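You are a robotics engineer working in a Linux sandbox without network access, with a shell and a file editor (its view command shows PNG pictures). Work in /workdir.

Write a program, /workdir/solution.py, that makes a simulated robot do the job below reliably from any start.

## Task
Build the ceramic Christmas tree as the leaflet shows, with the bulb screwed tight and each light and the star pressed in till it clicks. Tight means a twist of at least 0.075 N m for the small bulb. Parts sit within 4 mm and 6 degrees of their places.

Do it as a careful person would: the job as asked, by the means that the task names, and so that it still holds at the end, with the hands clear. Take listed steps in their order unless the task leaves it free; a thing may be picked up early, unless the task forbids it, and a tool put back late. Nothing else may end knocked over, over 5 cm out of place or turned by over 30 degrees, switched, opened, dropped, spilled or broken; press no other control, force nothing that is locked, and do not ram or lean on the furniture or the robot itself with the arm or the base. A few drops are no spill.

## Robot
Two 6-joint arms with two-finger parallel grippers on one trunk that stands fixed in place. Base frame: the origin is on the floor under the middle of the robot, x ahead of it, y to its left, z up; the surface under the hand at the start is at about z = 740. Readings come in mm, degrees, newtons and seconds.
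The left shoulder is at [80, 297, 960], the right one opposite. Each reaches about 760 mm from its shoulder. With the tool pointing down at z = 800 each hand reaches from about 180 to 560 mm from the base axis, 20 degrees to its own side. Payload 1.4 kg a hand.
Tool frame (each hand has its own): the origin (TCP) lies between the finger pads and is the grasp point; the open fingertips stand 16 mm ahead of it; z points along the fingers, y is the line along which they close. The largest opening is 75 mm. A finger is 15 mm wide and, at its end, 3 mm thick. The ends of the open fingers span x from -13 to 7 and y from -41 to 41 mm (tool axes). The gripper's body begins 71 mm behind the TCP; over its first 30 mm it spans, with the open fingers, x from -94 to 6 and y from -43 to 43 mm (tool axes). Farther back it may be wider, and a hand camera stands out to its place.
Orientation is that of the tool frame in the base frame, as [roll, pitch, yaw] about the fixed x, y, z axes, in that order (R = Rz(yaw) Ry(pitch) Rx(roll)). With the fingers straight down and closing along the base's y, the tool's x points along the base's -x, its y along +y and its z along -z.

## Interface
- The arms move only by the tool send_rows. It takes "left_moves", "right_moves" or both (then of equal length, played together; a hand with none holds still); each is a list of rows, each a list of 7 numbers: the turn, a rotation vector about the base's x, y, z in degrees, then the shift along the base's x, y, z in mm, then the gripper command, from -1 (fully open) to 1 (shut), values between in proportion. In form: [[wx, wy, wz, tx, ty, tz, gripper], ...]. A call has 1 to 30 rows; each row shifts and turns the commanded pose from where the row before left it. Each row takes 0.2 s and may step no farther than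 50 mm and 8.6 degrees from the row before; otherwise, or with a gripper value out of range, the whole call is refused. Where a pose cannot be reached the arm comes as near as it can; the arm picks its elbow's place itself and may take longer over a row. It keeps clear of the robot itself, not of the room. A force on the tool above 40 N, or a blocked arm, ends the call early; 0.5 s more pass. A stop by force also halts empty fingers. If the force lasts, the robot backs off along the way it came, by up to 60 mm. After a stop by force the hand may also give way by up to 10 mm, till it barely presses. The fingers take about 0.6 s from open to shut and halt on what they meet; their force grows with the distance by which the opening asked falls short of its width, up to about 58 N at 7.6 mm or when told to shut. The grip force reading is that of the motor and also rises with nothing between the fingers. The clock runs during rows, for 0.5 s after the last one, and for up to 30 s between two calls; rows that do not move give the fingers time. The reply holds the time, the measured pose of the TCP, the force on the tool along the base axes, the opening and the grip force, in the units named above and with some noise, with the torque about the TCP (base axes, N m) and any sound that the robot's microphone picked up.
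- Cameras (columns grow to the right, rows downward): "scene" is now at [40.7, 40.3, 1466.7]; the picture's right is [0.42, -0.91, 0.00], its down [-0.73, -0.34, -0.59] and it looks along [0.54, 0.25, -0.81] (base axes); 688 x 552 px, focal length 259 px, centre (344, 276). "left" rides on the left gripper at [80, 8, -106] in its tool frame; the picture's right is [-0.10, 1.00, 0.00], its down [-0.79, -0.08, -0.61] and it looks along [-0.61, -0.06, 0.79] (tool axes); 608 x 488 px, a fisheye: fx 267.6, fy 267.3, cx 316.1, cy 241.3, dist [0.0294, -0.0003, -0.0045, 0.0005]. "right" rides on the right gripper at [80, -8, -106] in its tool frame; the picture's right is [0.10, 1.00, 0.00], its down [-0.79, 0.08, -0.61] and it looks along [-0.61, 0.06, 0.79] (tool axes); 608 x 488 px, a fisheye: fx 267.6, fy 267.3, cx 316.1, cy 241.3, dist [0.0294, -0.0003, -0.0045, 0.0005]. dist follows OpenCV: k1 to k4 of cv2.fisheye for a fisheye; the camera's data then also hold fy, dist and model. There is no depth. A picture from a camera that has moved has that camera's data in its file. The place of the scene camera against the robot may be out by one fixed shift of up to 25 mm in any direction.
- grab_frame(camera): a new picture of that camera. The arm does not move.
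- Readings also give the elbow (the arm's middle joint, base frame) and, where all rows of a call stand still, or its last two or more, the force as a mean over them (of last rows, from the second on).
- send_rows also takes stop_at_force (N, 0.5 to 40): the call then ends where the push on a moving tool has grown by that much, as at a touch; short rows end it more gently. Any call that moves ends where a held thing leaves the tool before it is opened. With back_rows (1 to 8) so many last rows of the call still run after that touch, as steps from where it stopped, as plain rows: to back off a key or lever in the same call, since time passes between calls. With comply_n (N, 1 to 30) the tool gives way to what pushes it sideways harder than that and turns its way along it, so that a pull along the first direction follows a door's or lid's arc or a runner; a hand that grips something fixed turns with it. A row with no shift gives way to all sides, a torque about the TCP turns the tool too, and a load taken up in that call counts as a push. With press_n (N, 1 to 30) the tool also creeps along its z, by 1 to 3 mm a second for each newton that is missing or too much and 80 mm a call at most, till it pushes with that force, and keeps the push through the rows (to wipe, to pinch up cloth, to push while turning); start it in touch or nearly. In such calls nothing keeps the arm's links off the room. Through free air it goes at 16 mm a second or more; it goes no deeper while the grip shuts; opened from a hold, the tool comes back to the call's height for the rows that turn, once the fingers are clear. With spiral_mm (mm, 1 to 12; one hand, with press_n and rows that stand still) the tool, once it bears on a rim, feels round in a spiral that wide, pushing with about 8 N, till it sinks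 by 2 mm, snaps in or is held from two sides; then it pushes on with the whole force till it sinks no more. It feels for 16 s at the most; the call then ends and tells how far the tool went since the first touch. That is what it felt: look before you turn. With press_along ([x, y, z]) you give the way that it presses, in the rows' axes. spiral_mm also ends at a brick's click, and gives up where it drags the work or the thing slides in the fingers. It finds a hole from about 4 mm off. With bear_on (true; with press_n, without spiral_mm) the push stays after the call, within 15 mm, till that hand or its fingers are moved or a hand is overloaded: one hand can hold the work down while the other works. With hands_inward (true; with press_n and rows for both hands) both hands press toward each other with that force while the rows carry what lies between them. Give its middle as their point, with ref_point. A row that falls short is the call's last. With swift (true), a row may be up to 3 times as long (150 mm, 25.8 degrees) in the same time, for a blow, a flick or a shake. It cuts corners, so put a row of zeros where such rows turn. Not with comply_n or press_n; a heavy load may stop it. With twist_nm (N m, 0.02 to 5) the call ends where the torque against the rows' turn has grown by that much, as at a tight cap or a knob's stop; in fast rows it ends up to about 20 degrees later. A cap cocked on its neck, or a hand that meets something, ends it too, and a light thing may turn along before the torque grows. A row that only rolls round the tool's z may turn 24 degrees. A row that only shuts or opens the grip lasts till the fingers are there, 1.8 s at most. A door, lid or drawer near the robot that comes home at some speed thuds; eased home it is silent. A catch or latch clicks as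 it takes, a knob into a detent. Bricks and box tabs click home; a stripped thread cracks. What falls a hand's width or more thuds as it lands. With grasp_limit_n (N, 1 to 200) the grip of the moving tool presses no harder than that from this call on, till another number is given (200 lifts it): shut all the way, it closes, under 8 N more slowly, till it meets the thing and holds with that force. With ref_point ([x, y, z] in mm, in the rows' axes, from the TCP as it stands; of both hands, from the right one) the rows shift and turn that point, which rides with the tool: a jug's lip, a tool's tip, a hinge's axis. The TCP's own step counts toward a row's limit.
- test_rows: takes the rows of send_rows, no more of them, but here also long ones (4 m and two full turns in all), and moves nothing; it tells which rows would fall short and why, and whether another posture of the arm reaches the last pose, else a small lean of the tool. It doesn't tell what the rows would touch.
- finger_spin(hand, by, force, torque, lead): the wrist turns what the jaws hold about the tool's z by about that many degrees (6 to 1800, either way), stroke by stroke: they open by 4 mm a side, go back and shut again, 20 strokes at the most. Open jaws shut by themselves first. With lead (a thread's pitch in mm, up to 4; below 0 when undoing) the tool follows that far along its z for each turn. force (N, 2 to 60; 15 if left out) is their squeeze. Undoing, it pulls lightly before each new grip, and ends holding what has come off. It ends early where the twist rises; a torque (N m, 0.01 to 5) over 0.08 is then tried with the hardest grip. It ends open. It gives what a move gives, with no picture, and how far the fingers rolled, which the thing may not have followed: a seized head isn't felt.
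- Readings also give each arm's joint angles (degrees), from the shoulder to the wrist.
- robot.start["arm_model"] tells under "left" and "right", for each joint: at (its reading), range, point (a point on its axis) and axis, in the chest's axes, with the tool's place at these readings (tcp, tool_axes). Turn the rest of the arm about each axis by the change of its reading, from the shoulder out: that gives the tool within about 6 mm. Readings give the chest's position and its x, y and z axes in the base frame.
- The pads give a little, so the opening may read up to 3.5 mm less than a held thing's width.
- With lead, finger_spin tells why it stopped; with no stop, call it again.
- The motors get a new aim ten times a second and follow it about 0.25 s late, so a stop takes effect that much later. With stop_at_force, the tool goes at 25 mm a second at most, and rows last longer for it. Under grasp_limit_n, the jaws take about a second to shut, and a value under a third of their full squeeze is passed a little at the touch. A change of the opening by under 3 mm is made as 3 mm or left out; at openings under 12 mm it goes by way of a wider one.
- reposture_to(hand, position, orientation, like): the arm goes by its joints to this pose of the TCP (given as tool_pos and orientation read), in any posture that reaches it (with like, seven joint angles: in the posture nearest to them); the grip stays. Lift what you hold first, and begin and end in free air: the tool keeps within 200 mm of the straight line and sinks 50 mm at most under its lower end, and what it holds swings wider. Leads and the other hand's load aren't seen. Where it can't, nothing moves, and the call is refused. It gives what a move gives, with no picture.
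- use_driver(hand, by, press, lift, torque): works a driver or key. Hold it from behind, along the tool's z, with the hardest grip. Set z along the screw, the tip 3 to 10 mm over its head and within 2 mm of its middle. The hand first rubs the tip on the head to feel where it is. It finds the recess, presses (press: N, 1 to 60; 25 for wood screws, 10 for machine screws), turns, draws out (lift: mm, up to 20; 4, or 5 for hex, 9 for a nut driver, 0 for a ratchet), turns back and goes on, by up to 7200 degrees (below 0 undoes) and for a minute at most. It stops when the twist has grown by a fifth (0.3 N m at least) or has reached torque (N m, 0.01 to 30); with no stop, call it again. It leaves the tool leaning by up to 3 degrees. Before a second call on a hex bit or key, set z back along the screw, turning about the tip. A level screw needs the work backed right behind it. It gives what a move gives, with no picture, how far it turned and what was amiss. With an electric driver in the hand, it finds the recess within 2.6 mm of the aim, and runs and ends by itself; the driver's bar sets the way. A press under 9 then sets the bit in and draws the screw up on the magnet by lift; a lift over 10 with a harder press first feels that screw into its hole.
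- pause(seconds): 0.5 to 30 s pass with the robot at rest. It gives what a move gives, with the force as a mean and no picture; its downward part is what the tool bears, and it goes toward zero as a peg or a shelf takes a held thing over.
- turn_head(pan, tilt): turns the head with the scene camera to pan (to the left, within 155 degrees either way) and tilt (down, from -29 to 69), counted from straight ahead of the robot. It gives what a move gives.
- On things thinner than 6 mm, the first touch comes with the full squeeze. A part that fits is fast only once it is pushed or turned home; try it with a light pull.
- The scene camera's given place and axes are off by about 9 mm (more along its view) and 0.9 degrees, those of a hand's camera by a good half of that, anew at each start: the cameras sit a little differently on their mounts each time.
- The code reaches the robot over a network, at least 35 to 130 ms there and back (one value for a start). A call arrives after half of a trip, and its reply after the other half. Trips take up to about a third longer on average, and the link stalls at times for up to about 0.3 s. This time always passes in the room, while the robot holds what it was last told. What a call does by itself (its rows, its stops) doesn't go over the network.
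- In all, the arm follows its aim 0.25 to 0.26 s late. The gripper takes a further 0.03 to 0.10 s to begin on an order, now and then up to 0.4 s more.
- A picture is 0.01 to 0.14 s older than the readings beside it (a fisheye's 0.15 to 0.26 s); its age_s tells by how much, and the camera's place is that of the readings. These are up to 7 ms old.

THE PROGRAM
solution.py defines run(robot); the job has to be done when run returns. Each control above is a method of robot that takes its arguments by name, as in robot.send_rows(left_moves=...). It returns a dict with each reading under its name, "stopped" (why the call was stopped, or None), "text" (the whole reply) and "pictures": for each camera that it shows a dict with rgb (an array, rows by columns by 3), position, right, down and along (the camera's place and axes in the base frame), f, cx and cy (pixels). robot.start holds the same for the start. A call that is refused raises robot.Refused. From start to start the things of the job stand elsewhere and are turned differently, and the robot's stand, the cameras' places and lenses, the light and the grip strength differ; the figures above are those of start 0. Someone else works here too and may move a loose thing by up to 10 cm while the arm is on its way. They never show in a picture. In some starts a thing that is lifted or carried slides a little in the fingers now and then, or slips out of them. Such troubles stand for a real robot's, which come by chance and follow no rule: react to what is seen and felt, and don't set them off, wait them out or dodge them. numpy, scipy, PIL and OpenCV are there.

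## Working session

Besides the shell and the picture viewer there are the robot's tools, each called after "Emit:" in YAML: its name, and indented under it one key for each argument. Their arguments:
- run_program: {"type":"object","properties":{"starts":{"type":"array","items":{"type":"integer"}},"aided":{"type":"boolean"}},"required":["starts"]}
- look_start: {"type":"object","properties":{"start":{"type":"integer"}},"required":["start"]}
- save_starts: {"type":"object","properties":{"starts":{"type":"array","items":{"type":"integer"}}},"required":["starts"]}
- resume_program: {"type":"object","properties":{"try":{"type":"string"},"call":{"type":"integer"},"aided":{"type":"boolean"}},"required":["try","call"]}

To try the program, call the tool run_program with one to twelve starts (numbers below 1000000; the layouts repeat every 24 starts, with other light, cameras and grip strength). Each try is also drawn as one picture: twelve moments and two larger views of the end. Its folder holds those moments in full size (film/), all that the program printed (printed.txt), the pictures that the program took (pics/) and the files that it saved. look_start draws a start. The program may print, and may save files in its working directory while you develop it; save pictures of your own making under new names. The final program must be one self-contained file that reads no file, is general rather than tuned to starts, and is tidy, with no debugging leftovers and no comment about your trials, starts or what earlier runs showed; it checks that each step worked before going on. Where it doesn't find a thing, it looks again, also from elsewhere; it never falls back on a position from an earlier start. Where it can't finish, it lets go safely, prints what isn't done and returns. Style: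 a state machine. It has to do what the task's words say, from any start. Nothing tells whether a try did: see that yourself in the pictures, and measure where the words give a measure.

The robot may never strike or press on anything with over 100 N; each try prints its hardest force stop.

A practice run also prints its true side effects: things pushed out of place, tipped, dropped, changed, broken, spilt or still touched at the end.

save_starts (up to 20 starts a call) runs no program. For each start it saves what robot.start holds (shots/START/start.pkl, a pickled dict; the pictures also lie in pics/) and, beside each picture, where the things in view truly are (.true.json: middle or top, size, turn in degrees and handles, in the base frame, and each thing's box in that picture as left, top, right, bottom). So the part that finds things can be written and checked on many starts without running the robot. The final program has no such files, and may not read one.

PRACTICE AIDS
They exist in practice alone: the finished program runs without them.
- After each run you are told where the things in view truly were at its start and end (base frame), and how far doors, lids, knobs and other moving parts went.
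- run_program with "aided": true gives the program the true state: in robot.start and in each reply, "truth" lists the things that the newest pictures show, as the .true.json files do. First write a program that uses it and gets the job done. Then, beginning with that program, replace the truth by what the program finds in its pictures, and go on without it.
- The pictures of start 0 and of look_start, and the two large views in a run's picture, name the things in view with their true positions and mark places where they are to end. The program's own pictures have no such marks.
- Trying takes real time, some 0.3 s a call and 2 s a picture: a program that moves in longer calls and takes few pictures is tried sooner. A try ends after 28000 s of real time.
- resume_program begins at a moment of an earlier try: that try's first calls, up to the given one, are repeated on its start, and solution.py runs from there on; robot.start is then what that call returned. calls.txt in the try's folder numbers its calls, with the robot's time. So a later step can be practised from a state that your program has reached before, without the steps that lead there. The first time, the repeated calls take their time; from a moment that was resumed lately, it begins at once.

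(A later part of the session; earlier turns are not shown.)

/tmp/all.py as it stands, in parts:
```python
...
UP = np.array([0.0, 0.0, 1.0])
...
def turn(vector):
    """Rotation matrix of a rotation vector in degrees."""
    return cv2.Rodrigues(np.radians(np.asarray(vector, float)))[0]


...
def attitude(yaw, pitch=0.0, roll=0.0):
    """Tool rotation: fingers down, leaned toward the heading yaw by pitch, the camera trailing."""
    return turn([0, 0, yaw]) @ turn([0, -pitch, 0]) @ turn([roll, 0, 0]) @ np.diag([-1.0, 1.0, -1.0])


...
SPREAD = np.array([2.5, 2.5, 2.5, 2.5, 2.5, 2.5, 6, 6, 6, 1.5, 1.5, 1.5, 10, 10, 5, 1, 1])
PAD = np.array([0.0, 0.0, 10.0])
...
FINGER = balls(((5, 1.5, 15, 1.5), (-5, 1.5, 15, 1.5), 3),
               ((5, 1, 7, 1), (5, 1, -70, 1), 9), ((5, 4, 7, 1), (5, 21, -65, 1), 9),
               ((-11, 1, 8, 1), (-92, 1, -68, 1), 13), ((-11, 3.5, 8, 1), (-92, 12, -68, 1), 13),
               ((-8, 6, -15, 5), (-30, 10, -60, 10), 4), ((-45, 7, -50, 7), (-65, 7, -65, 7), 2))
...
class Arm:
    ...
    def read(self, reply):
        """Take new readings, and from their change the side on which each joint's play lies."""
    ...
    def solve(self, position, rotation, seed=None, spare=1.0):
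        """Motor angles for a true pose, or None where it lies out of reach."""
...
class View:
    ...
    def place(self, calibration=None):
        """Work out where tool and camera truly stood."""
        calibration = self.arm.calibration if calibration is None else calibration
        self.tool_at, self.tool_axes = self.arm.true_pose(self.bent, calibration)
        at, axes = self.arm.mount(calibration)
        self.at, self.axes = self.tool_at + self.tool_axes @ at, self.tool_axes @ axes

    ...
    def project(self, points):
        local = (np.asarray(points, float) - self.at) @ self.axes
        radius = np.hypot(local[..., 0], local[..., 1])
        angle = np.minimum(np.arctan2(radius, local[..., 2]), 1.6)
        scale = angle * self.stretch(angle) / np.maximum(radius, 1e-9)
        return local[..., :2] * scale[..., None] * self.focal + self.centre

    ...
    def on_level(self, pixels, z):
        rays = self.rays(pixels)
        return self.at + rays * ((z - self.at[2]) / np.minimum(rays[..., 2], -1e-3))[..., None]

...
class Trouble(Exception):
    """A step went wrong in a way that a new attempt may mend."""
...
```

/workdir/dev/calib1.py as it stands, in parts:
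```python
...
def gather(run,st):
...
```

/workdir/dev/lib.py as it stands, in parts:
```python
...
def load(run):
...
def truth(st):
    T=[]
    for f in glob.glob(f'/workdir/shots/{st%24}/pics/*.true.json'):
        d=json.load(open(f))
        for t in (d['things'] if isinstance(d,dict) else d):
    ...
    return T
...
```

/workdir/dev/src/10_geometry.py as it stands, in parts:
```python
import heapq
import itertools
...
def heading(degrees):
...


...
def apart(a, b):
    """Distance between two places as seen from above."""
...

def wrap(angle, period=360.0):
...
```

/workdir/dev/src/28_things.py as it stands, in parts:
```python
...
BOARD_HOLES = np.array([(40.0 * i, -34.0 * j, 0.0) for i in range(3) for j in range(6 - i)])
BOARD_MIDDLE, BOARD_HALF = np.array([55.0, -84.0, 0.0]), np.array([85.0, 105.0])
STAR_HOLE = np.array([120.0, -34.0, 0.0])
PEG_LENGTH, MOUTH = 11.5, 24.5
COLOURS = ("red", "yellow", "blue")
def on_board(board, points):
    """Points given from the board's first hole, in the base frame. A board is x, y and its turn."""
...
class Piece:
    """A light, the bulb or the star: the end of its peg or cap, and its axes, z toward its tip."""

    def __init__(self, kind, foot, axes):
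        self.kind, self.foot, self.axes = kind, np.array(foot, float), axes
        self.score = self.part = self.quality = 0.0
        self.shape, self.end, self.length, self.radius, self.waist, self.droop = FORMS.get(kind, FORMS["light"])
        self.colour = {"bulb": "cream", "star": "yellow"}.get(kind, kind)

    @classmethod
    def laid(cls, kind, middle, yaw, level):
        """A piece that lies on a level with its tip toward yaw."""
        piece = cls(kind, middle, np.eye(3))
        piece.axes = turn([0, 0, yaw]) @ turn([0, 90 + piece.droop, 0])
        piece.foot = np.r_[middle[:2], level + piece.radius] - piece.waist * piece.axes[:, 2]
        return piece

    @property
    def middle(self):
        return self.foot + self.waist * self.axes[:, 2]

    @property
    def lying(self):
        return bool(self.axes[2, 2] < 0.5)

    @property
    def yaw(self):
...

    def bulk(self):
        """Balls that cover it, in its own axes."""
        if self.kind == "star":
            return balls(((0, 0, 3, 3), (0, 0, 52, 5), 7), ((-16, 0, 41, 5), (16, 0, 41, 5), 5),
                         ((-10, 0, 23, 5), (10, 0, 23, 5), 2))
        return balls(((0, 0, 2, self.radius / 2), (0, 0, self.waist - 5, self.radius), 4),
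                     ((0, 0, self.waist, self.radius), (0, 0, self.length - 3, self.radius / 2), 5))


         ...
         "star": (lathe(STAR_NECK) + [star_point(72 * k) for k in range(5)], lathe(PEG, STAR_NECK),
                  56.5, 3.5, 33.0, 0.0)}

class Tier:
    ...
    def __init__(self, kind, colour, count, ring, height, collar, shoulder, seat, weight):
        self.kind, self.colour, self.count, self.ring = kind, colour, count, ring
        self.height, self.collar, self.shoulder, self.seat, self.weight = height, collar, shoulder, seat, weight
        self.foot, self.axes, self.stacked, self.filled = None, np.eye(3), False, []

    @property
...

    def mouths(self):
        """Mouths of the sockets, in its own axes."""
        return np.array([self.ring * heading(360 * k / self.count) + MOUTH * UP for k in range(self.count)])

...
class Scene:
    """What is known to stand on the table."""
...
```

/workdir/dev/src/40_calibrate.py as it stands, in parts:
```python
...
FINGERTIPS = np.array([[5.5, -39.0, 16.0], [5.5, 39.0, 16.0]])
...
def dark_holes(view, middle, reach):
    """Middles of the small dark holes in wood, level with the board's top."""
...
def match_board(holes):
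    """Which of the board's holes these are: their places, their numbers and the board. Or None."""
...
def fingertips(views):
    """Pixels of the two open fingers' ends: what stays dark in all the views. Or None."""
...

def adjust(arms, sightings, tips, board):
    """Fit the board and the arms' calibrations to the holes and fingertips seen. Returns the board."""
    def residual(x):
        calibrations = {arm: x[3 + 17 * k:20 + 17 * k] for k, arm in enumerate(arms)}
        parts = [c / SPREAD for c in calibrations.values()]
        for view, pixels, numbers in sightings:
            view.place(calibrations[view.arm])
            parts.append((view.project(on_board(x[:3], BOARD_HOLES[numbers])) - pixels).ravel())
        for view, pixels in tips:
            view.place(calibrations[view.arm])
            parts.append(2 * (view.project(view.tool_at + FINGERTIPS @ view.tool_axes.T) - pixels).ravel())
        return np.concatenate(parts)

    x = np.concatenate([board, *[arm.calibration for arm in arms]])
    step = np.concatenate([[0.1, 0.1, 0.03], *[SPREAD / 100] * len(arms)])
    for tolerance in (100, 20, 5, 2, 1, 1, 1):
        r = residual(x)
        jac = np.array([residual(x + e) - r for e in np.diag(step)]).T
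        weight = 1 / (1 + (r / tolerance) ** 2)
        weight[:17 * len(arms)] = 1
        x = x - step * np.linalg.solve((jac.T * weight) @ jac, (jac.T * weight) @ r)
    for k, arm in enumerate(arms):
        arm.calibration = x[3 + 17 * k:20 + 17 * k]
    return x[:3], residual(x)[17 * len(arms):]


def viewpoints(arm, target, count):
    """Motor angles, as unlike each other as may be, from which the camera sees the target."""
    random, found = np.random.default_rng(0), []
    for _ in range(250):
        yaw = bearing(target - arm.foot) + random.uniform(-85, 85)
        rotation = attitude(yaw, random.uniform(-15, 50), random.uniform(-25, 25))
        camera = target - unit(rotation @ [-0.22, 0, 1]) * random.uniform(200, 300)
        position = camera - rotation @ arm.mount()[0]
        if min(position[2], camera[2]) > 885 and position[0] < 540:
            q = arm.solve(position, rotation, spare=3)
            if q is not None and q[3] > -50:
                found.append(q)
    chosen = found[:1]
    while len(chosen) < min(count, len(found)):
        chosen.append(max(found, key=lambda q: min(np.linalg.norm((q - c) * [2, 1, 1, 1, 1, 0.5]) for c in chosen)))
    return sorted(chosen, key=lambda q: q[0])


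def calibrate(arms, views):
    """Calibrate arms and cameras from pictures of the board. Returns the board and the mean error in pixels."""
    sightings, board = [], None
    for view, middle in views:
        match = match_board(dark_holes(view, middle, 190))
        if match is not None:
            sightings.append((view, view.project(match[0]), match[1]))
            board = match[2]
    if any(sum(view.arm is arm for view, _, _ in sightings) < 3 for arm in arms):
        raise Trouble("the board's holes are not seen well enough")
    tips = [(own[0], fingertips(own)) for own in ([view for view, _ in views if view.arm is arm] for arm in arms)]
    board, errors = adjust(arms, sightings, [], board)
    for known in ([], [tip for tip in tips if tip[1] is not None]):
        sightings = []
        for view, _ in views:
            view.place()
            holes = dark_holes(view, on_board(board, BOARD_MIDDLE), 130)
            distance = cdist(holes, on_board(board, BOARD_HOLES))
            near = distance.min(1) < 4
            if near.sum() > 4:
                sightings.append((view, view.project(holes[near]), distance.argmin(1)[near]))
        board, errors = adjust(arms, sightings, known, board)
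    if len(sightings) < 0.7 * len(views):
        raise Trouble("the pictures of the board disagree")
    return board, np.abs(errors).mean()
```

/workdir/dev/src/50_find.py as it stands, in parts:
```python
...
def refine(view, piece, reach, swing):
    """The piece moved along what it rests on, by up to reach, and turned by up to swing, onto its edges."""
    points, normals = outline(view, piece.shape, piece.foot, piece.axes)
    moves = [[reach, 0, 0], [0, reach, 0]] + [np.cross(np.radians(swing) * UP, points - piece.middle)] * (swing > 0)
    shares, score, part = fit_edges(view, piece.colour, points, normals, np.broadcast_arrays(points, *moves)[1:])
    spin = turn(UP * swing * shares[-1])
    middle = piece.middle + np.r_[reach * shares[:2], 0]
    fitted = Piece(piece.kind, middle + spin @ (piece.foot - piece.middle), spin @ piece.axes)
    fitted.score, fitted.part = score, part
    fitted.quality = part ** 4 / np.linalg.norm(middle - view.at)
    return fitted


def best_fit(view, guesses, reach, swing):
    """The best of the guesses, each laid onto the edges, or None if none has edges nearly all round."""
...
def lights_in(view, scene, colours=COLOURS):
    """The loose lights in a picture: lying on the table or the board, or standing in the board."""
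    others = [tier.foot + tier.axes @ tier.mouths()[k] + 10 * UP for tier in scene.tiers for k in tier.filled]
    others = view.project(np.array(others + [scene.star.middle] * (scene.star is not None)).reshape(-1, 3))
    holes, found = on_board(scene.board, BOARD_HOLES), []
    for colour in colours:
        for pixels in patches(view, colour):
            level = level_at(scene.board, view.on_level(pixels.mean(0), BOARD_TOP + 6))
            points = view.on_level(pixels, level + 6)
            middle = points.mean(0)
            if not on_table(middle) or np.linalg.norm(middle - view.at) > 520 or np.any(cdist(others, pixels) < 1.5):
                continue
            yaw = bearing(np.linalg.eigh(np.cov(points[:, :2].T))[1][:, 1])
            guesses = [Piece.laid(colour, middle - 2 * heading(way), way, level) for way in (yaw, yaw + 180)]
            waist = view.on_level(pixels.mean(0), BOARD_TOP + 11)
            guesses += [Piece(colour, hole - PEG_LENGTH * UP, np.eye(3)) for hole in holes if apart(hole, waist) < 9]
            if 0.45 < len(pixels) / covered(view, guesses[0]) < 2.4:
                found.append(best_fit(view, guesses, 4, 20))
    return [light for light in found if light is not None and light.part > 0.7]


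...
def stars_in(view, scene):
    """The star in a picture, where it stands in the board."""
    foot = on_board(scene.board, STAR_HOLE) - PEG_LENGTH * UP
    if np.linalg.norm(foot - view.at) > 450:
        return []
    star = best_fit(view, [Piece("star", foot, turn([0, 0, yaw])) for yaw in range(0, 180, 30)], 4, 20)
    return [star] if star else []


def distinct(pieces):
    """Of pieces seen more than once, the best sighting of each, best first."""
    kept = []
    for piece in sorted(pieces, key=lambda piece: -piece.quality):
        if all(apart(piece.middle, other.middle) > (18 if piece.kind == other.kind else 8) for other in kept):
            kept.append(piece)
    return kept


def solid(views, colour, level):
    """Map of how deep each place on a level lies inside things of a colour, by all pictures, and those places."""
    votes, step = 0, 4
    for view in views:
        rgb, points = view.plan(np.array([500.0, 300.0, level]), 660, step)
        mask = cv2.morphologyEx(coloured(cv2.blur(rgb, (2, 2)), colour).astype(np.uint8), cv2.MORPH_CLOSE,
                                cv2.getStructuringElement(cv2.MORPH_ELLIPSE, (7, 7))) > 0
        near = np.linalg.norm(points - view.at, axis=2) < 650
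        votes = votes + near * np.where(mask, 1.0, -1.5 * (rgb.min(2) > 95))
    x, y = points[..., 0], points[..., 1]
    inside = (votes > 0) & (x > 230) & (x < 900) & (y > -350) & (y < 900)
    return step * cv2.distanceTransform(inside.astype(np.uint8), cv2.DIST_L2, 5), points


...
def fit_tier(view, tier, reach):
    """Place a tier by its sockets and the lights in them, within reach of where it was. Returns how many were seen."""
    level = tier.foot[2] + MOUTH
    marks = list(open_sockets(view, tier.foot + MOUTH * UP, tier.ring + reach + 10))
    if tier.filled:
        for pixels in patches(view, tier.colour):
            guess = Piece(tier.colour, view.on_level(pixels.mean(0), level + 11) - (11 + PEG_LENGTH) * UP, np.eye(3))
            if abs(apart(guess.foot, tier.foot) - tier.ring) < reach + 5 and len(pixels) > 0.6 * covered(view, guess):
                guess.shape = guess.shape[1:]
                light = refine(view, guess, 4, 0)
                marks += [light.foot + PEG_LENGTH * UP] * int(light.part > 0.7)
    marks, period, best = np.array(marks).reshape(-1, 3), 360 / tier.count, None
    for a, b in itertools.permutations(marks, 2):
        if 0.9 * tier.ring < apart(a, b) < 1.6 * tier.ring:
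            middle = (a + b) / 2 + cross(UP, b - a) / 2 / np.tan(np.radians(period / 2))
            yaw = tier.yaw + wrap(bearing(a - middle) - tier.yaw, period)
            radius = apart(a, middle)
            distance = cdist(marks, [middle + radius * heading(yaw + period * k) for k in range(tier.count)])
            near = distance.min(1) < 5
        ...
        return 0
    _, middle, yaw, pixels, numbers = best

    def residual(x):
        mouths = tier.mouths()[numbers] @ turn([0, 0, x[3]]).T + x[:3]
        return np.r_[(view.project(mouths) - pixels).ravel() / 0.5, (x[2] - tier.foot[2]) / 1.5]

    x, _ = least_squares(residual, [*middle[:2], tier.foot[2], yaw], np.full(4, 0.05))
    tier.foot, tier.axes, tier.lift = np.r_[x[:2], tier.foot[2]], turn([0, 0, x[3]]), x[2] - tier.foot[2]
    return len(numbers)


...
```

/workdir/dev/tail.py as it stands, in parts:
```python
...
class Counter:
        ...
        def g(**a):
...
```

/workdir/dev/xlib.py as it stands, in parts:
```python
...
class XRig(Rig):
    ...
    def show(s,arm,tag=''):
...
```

```bash
cd /workdir/dev; python3 - <<'E'
import re
def sub(f,a,b,n=1):
    s=open(f).read(); assert s.count(a)>=1,(f,a); open(f,'w').write(s.replace(a,b) if n==0 else s.replace(a,b,n))
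sub('src/10_geometry.py','import heapq','import collections\nimport copy\nimport heapq')
f='src/40_calibrate.py'; s=open(f).read()
a=s.index('def adjust('); b=s.index('def viewpoints'); c=s.index('def calibrate(')
new='''

class Calibration:
    """Fits the arms, their cameras and the board to all the holes, lights and fingertips that pictures show."""

    def __init__(self, arms, views, middle):
        self.arms, self.board, self.marks, self.sightings, self.tips = arms, None, np.zeros((0, 3)), [], []
        for view in views:
            match = match_board(dark_holes(view, middle[view.arm], 190))
            if match is not None:
                self.sightings.append((view, view.project(match[0]), match[1]))
                self.board = match[2]
        if any(sum(view.arm is arm for view, _, _ in self.sightings) < 3 for arm in arms):
            raise Trouble("the board's holes are not seen well enough")
        self.adjust(views)
        self.use_holes(views, 4)
        for arm in arms:
            own = [view for view in views if view.arm is arm]
            self.tips += [(own[0], pixels) for pixels in [fingertips(own)] if pixels is not None]
        if self.use_holes(views, 4) > 1.5 or len(self.sightings) < 0.6 * len(views):
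            raise Trouble("the pictures of the board disagree")

    def use_holes(self, views, within, more=()):
        """Fit anew to the holes that lie near their expected places. Returns the mean error in pixels."""
        self.sightings = list(more)
        for view in views:
            holes = dark_holes(view, on_board(self.board, BOARD_MIDDLE), 135)
            distance = cdist(holes, on_board(self.board, BOARD_HOLES))
            near = distance.min(1) < within
            if near.sum() > 4:
                self.sightings.append((view, view.project(holes[near]), distance.argmin(1)[near]))
        return self.adjust(views)

    def use_lights(self, views, groups):
        """Fit anew with the lights that several pictures show, which carries the fit over the whole table."""
        groups = [[light for light in group if light.part > 0.9 and abs(wrap(light.yaw - group[0].yaw)) < 30]
                  for group in groups if group[0].lying]
        groups = [group for group in groups if len(group) > 2]
        self.marks = np.array([group[0].middle for group in groups]).reshape(-1, 3)
        more = []
        for view in views:
            seen = {len(BOARD_HOLES) + k: light.middle
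                    for k, group in enumerate(groups) for light in group if light.view is view}
            more += [(view, view.project(list(seen.values())), list(seen))] if seen else []
        self.use_holes(views, 13, more)

    def adjust(self, views):
        def residual(x):
            calibrations = dict(zip(self.arms, x[:34].reshape(2, 17)))
            points = np.vstack([on_board(x[34:37], BOARD_HOLES), np.c_[x[37:].reshape(-1, 2), self.marks[:, 2]]])
            parts = [c / SPREAD for c in calibrations.values()]
            for view, pixels, numbers in self.sightings:
                view.place(calibrations[view.arm])
                parts.append((view.project(points[numbers]) - pixels).ravel())
            for view, pixels in self.tips:
                view.place(calibrations[view.arm])
                parts.append(2 * (view.project(view.tool_at + FINGERTIPS @ view.tool_axes.T) - pixels).ravel())
            return np.concatenate(parts)

        x = np.concatenate([*[arm.calibration for arm in self.arms], self.board, self.marks[:, :2].ravel()])
        step = np.r_[SPREAD / 100, SPREAD / 100, np.full(len(x) - 34, 0.05)]
        for tolerance in (100, 20, 5, 2, 1.5, 1.5):
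            r = residual(x)
            jac = np.array([residual(x + e) - r for e in np.diag(step)]).T
            weight = np.r_[np.ones(34), 1 / (1 + (r[34:] / tolerance) ** 2)]
            x = x - step * np.linalg.solve((jac.T * weight) @ jac, (jac.T * weight) @ r)
        self.board = x[34:37]
        for arm, calibration in zip(self.arms, x[:34].reshape(2, 17)):
            arm.calibration = calibration
        errors = residual(x)[34:]
        for view in views:
            view.place()
        return np.abs(errors).mean()
'''
s=s[:a]+s[b:c].rstrip('\n')+'\n'+new
open(f,'w').write(s)
f='src/50_find.py'
sub(f,'''    fitted.score, fitted.part = score, part
''','''    fitted.view, fitted.score, fitted.part = view, score, part
''')
s=open(f).read(); a=s.index('def distinct('); b=s.index('def solid(')
s=s[:a]+'''def gather(sightings):
    """Sightings of the same piece as one group, the best of each first."""
    groups = []
    for piece in sorted(sightings, key=lambda piece: -piece.quality):
        for group in groups:
            if apart(piece.middle, group[0].middle) < (24 if piece.kind == group[0].kind else 10):
                group += [piece] * (piece.kind == group[0].kind)
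                break
        else:
            groups.append([piece])
    return groups


'''+s[b:]
open(f,'w').write(s)
sub('src/28_things.py','        self.score = self.part = self.quality = 0.0\n','        self.view, self.score, self.part, self.quality = None, 0.0, 0.0, 0.0\n')
E
cat > t_cal.py <<'E'
from lib import *
import time
for run in sys.argv[1:] or ('026_start0','027_start2','027_start15','027_start22','027_start1'):
    b,V,S=load(run); st=int(run.split('start')[1]); T=truth(st); sc=Scene(); vs=V[:]; t=time.time()
    mid=on_board(b.scene.board,BOARD_MIDDLE); cv=[v for v in vs if v.e['state']=='calibrate']; sv=[v for v in vs if v.e['state']=='survey']
    for a in b.rig.arms: a.calibration=np.zeros(17)
    for v in vs: v.place()
    c=Calibration(b.rig.arms,[v for i,v in enumerate(cv) if i%10],{a:mid for a in b.rig.arms}); sc.board=c.board; t1=time.time()
    for v in vs: v.place()
    sc.star=gather([s for v in sv for s in stars_in(v,sc)])[0][0]
    G=gather([l for v in vs for l in lights_in(v,sc)]); t2=time.time(); c.use_lights(vs,G); sc.board=c.board; t3=time.time()
    sc.star=gather([s for v in sv for s in stars_in(v,sc)])[0][0]
    G=gather([l for v in sv for l in lights_in(v,sc)])
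    print(run,np.diff([t,t1,t2,t3]),len(c.marks),'marks; err %.2f'%c.adjust(vs))
    print('  ',[(g[0].kind[0],len(g),round(float(g[0].part),2),sum(not l.lying for l in g),round(max(apart(l.middle,g[0].middle) for l in g),1)) for g in G])
    for tier in sc.tiers:
        t=[t for t in T if tier.kind[:5] in t['name'] and 'tier' in t['name']][0]; tc=np.array(t['centre'])-6.4*heading(t['yaw'])*(tier.count==5); r=[]
        for v in vs:
            tier.foot=np.r_[tc[:2],740]; n=fit_tier(v,tier,25)
            if n>2: r.append((n,*(tier.foot-tc)[:2].round(1),round(tier.lift,1)))
        print('   ',tier.kind,[tuple(map(float,x)) for x in r][:6])
E
python3 t_cal.py
```

```text
026_start0 [9.02 6.91 6.07] 15 marks; err 0.40
   [('b', 5, 1.0, 0, 1.5), ('r', 3, 1.0, 0, 1.3), ('y', 5, 1.0, 0, 1.7), ('r', 4, 1.0, 0, 2.3), ('y', 2, 1.0, 0, 1.4), ('y', 5, 1.0, 0, 2.5), ('y', 5, 1.0, 0, 2.1), ('r', 1, 1.0, 0, 0.0), ('r', 4, 1.0, 0, 1.7), ('b', 3, 1.0, 0, 1.8), ('y', 2, 1.0, 0, 0.9), ('r', 3, 1.0, 0, 1.3), ('r', 3, 1.0, 0, 1.8), ('b', 3, 1.0, 0, 1.0), ('b', 2, 1.0, 0, 4.6)]
    large tier [(3.0, 15.3, -3.8, -0.7), (6.0, 17.3, -3.3, -1.3), (5.0, 17.3, -5.5, -1.5), (3.0, 17.2, -6.6, -0.7), (3.0, 16.4, -4.2, -1.5)]
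    middle tier [(4.0, 18.6, -2.0, -0.6), (5.0, 19.0, -2.9, -0.7)]
    small tier [(3.0, 23.0, -7.0, -0.5), (3.0, 21.9, -6.0, -2.0), (3.0, 21.6, -3.2, -1.6)]
027_start2 [8.19 8.09 9.16] 15 marks; err 0.40
   [('b', 4, 1.0, 0, 2.7), ('y', 5, 1.0, 0, 2.5), ('r', 3, 1.0, 0, 0.9), ('y', 3, 1.0, 0, 1.6), ('r', 4, 1.0, 0, 2.9), ('r', 2, 1.0, 0, 0.8), ('y', 3, 1.0, 0, 1.8), ('b', 2, 1.0, 0, 0.8), ('r', 4, 1.0, 0, 4.0), ('b', 5, 1.0, 0, 1.8), ('y', 5, 1.0, 0, 7.7), ('b', 4, 1.0, 0, 2.2), ('r', 4, 1.0, 0, 4.6), ('r', 2, 1.0, 0, 1.1), ('y', 4, 1.0, 0, 1.6)]
    large tier [(4.0, 8.7, -3.5, -2.0), (4.0, 8.2, -4.8, -1.4), (4.0, 8.7, -5.1, -1.6), (3.0, 8.6, -5.1, -2.6), (6.0, 8.7, -3.6, -2.8), (3.0, 8.4, -2.8, -1.6)]
    middle tier [(3.0, 8.9, -2.4, -0.9), (4.0, 9.9, -2.0, -2.7), (5.0, 10.4, -2.1, -3.5)]
    small tier [(3.0, 13.1, -4.8, -2.6), (3.0, 10.9, -4.5, -0.9)]
027_start15 [8.67 5.55 6.29] 15 marks; err 0.59
   [('b', 5, 1.0, 0, 2.5), ('r', 3, 1.0, 0, 3.8), ('y', 4, 1.0, 0, 1.8), ('b', 4, 1.0, 0, 3.0), ('y', 1, 1.0, 0, 0.0), ('r', 2, 1.0, 0, 1.9), ('r', 3, 1.0, 0, 2.8), ('b', 4, 1.0, 0, 2.5), ('y', 4, 1.0, 0, 1.7), ('y', 3, 1.0, 0, 3.6), ('r', 4, 1.0, 0, 2.5), ('y', 4, 1.0, 0, 3.2), ('r', 2, 1.0, 0, 2.9), ('b', 3, 1.0, 0, 5.9), ('r', 3, 1.0, 0, 4.5)]
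    large tier [(5.0, -8.7, -0.4, -3.3), (5.0, -9.0, -1.4, -3.2), (3.0, -11.5, 0.3, -3.7), (3.0, -7.9, 3.2, -1.8)]
    middle tier [(4.0, -8.6, -0.3, -2.0), (3.0, -9.6, -0.3, -1.6), (5.0, -10.3, -1.7, -4.8), (4.0, -10.4, 2.2, -3.8)]
    small tier [(3.0, -8.2, 0.2, -4.1), (3.0, -10.1, 0.7, -2.4)]
027_start22 [8.12 5.43 6.51] 14 marks; err 0.60
   [('b', 4, 1.0, 0, 2.2), ('r', 6, 1.0, 0, 3.4), ('r', 4, 1.0, 0, 1.7), ('y', 5, 1.0, 1, 13.5), ('y', 4, 1.0, 0, 3.6), ('y', 4, 1.0, 0, 3.5), ('b', 3, 1.0, 0, 1.3), ('b', 4, 1.0, 0, 3.6), ('r', 4, 1.0, 0, 6.2), ('r', 2, 1.0, 0, 2.2), ('b', 3, 1.0, 0, 4.8), ('y', 4, 1.0, 0, 2.8), ('r', 4, 1.0, 0, 3.2), ('y', 3, 1.0, 0, 2.7), ('r', 3, 1.0, 0, 3.4)]
    large tier [(3.0, -17.3, 12.9, -1.2), (4.0, -18.0, 11.9, -1.9), (5.0, -12.9, 12.6, -2.6), (4.0, -14.2, 14.3, -1.0), (6.0, -14.7, 12.6, -1.5), (3.0, -16.1, 15.2, -0.7)]
    middle tier [(5.0, -18.8, 12.3, -0.7)]
    small tier [(3.0, -18.8, 16.7, -1.6)]
027_start1 [8.92 6.58 6.23] 13 marks; err 0.42
   [('b', 3, 1.0, 0, 1.2), ('r', 5, 1.0, 0, 1.8), ('r', 6, 1.0, 0, 2.8), ('r', 5, 1.0, 0, 2.6), ('b', 5, 1.0, 0, 2.7), ('y', 2, 1.0, 0, 0.8), ('y', 3, 1.0, 2, 9.2), ('y', 4, 1.0, 0, 2.5), ('r', 3, 1.0, 0, 0.7), ('r', 3, 1.0, 0, 4.4), ('b', 3, 1.0, 0, 1.9), ('y', 4, 1.0, 0, 2.3), ('b', 2, 1.0, 0, 0.5), ('r', 3, 1.0, 0, 1.2), ('y', 2, 1.0, 0, 0.5)]
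    large tier [(4.0, -2.9, 7.4, -1.4), (5.0, -1.1, 7.8, -0.6), (4.0, -1.0, 6.3, -2.0), (3.0, -1.3, 6.4, -1.5), (6.0, -1.7, 8.0, -1.0), (3.0, -2.9, 9.8, -0.6)]
    middle tier [(4.0, -2.6, 8.0, 0.1), (5.0, -2.5, 6.9, -0.8)]
    small tier [(3.0, -3.9, 7.7, -1.1), (3.0, 0.5, 7.7, -1.3), (3.0, 0.3, 8.4, -2.0), (3.0, -1.3, 10.5, -0.4)]
```

```bash
cd /workdir/dev; cat > sub.py <<'E'
def sub(f,a,b,n=1):
    f='/workdir/dev/'+f; s=open(f).read(); assert s.count(a)>=1,(f,a); assert n==0 or s.count(a)==1,('many',f,a); open(f,'w').write(s.replace(a,b))
def cut(f,a,b,new):
    f='/workdir/dev/'+f; s=open(f).read(); i=s.index(a); j=s.index(b,i) if b else len(s); open(f,'w').write(s[:i]+new+s[j:])
E
python3 - <<'E'
from sub import *
f='src/28_things.py'
sub(f,'PEG_LENGTH, MOUTH = 11.5, 24.5','PEG_LENGTH, MOUTH = 11.5, 23.2')
sub(f,'''    def bulk(self):
        """Balls that cover it, in its own axes."""
''','''    def grasp(self, yaw, pitch):
        """Pose of the tool that takes it. Where it lies, the fingertips go down to what it lies on."""
        rotation = attitude(yaw, pitch)
        if not self.lying:
            return self.middle - rotation @ ([0, 0, 10] if self.kind == "star" else [0.5, 0, 14]), rotation
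        position = self.middle - rotation @ [np.clip(pitch / 5, 0, 6), 0, 16]
        position[2] = self.middle[2] - self.radius - (FINGER[:, :3] @ rotation[2] - FINGER[:, 3]).min()
        return position, rotation

    def bulk(self):
        """Balls that cover it, in its own axes."""
''')
sub(f,'''    @property
    def middle(self):''','''    @classmethod
    def stood(cls, kind, mouth, yaw=0.0):
        """A piece that stands in a hole, which hides its peg."""
        piece = cls(kind, mouth - PEG_LENGTH * UP, turn([0, 0, yaw]))
        piece.shape = piece.shape[1:] if kind in COLOURS else piece.shape
        return piece

    @property
    def middle(self):''')
sub(f,'56.5, 3.5, 33.0, 0.0)}','56.5, 3.5, 37.0, 0.0)}')
sub(f,'''    def mouths(self):''','''    def grasp(self, yaw, pitch):
        rotation = attitude(yaw, pitch)
        return self.neck - rotation @ PAD, rotation

    def mouths(self):''')
sub(f,'''        self.foot, self.axes, self.stacked, self.filled = None, np.eye(3), False, []
''','''        self.foot, self.axes, self.stacked, self.filled, self.radius = None, np.eye(3), False, [], collar
''')
f='src/50_find.py'
sub(f,'''    fitted = Piece(piece.kind, middle + spin @ (piece.foot - piece.middle), spin @ piece.axes)
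''','''    fitted = copy.copy(piece)
    fitted.foot, fitted.axes = middle + spin @ (piece.foot - piece.middle), spin @ piece.axes
''')
sub(f,'Piece(colour, hole - PEG_LENGTH * UP, np.eye(3)) for hole','Piece.stood(colour, hole) for hole')
sub(f,'''    foot = on_board(scene.board, STAR_HOLE) - PEG_LENGTH * UP
    if np.linalg.norm(foot - view.at) > 450:
        return []
    star = best_fit(view, [Piece("star", foot, turn([0, 0, yaw])) for yaw in range(0, 180, 30)], 4, 20)
''','''    hole = on_board(scene.board, STAR_HOLE)
    if np.linalg.norm(hole - view.at) > 450:
        return []
    star = best_fit(view, [Piece.stood("star", hole, yaw) for yaw in range(0, 180, 30)], 4, 20)
''')
sub(f,'''            guess = Piece(tier.colour, view.on_level(pixels.mean(0), level + 11) - (11 + PEG_LENGTH) * UP, np.eye(3))
''','''            guess = Piece.stood(tier.colour, view.on_level(pixels.mean(0), level + 12) - 11 * UP)
''')
sub(f,'''                guess.shape = guess.shape[1:]
''','')
sub(f,'''marks += [light.foot + PEG_LENGTH * UP] * int(light.part > 0.7)''','''marks += [np.r_[light.foot[:2], level]] * int(light.part > 0.7)''')
sub(f,'''    tier.foot, tier.axes, tier.lift = np.r_[x[:2], tier.foot[2]], turn([0, 0, x[3]]), x[2] - tier.foot[2]
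''','''    tier.foot, tier.axes = x[:3], turn([0, 0, x[3]])
''')
E
python3 - <<'E'
import cv2,glob
for r in ('020','021','023','024'):
    print(r, open(glob.glob(f'/workdir/runs/{r}_start0/printed.txt')[0]).read()[-2600 if r in('020','023') else -900:])
E
```

```text
020 4 [1.  0.9 2.4] [-0.09 -0.75 -6.83] [ 0.08 -0.3   0.06]
4 [ 0.6 -0.4  2.6] [ 0.31 -0.85 -6.63] [-0.48  0.21  0.02]
7 [-0.1  1.2  4. ] [-0.25 -1.49 -8.36] [-0.46  0.2   0.02]
10 [2.7 2.4 5.7] [ -0.8   -3.87 -11.16] [-0.45  0.22 -0.02]
  FOUND red peg light [411.0, 173.0, 813.0] -128.0 2 [793.0, 834.0]
13 [ 1.4  1.3 10.8] [ -1.62  -5.26 -14.18] [-0.02 -0.02  0.03]
  TEXT heard: snap
16 [ 0.9  2.7 12.5] [ -3.82  -8.03 -19.49] [-0.26  0.23 -0.02]
19 [ 0.5  3.1 18.5] [ -5.44  -9.82 -22.97] [ 0.56 -0.32 -0.07]
  FOUND red peg light [409.0, 171.0, 808.0] -128.0 7 [787.0, 829.0]
22 [-0.5  0.7 21.2] [ -5.7  -10.97 -25.8 ] [ 0.27 -0.04  0.  ]
25 [ 0.7  3.2 21.9] [ -6.63 -12.5  -30.19] [0.11 0.24 0.06]
28 [-1.5  0.  27. ] [ -7.04 -13.65 -31.93] [0.49 0.07 0.01]
  FOUND red peg light [410.0, 171.0, 808.0] -129.0 7 [787.0, 828.0]
  STOP stopped in row 1 (right hand): the arm was blocked; the commanded pose is now the measured one
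3 [-3.3 -4.   5.4] [  2.29  -0.27 -13.54] [-0.03  0.18  0.14]
  FOUND red peg light [412.0, 174.0, 808.0] -128.0 3 [787.0, 828.0]
6 [-1.1 -2.7  1.4] [  2.71   0.61 -11.56] [-0.28  0.28  0.2 ]
  FOUND red peg light [412.0, 174.0, 808.0] -128.0 4 [788.0, 828.0]

021 8678774886516
[0. 0. 0.] 3.9694594447986673 1.0 [267.86  10.94 751.  ] -75.68678774886516
gripped #16 r [277.03 -15.27 756.03] z [-0.   -0.01 -1.  ] lag [-0.11  0.33 -0.03  0.12 -0.22  0.12] F [-0.2 -1.6  4.1] gap 20.6 17.2
  FOUND small bulb [276.0, -16.0, 819.0] -144.0 94 [804.0, 834.0]
  FOUND small bulb [370.0, -61.0, 770.0] -129.0 94 [755.0, 784.0]
[-0.05 -0.14  0.11] 5.281113205505445 1.0 [357.38 -35.59 769.4 ] -63.792968911591075
[0.   0.   0.03] 5.283949258641282 1.0 [357.25 -35.66 769.4 ] -63.48739142085463
[0. 0. 0.] 5.284148738304418 1.0 [357.25 -35.66 769.4 ] -63.48739142085463
gripped #41 r [372.76 -65.59 780.41] z [-0.26  0.51 -0.82] lag [-0.12  0.2  -0.02  0.11 -0.47  0.16] F [-1.6  0.3  0.9] gap 20.4 28.2
  FOUND small bulb [372.0, -61.0, 839.0] -137.0 95 [824.0, 855.0]
[25.1  -0.   22.82] 59.00000000000001
  FOUND small bulb [465.0, 249.0, 832.0] -111.0 1 [807.0, 858.0]

023 [464.17 243.1  787.  ] 0.8444444444444444
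at #6 l [464.48 242.88 820.4 ] z [ 0. -0. -1.] lag [-0.07  0.38  0.01 -0.27  0.02 -0.14] F [-1.   0.1 -0.1] gap 40.1 0.0
grip #8 l [464.16 243.86 819.43] z [ 0. -0. -1.] lag [ 0.11  0.38 -0.23 -0.03  0.02 -0.06] F [-2.8  0.1  1.2] gap 20.9 10.1
  FOUND small bulb [464.0, 242.0, 809.0] -111.0 0 [784.0, 835.0]
  TEXT fingers rolled: 720.0 | strokes: 6
spun #10 l [469.54 243.17 821.17] z [ 0.  0. -1.] lag [  1.35  -0.5    1.82  -1.18  -0.38 -13.48] F [-1.  -0.3 -0.5] gap 33.4 0.0
[0.02 0.03 0.02]
  FOUND small bulb [464.0, 242.0, 805.0] -81.0 0 [779.0, 830.0]
  FOUND tree base [464.0, 242.0, 763.0] -86.0 0 [740.0, 787.0]
  STOP the twist at the wrist rose to the torque asked for
  TEXT fingers rolled: 380.0 | strokes: 5 | stopped: the twist at the wrist rose to the torque asked for
spun #13 l [466.73 242.12 820.44] z [-0.03  0.01 -1.  ] lag [  3.36   0.41  -0.28  -1.8   -0.7  -38.51] F [ 0.4 -0.1 -0.7] gap 33.1 0.1
[0.02 0.02 0.  ]
  FOUND small bulb [464.0, 242.0, 802.0] -105.0 0 [776.0, 827.0]
  FOUND tree base [464.0, 242.0, 763.0] -86.0 0 [740.0, 787.0]
  STOP the twist at the wrist rose to the torque asked for
  TEXT fingers rolled: 0.0 | strokes: 2 | stopped: the twist at the wrist rose to the torque asked for
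spun #16 l [465.72 244.77 819.89] z [-0.03  0.02 -1.  ] lag [  3.02  -0.33   0.91  -2.57  -0.86 -32.73] F [ 0.3  0.2 -1.2] gap 31.9 0.0
[-0.02  0.   -0.02]
  FOUND small bulb [464.0, 242.0, 802.0] -109.0 0 [776.0, 827.0]
  FOUND tree base [464.0, 242.0, 763.0] -86.0 0 [740.0, 787.0]

024  bulb [464.0, 242.0, 802.0] -110.0 0 [776.0, 827.0]
[-86.0]
  STOP the twist at the wrist rose to the torque asked for
  TEXT fingers rolled: 0.0 | strokes: 2 | stopped: the twist at the wrist rose to the torque asked for
0.12
  FOUND small bulb [465.0, 243.0, 802.0] -113.0 0 [776.0, 827.0]
[-90.0]
  STOP the twist at the wrist rose to the torque asked for
  TEXT fingers rolled: 2.0 | strokes: 2 | stopped: the twist at the wrist rose to the torque asked for
0.15
  FOUND small bulb [465.0, 243.0, 802.0] -113.0 0 [776.0, 827.0]
[-91.0]
  TEXT fingers rolled: 120.0 | strokes: 2
0.2
  FOUND small bulb [465.0, 243.0, 802.0] -115.0 0 [776.0, 827.0]
[-91.0]
  TEXT fingers rolled: 120.0 | strokes: 2
0.3
  FOUND small bulb [460.0, 241.0, 802.0] -127.0 0 [776.0, 827.0]
[-102.0]
  TEXT fingers rolled: 120.0 | strokes: 2
0.45
  FOUND small bulb [455.0, 241.0, 802.0] -136.0 0 [776.0, 827.0]
[-111.0]
```

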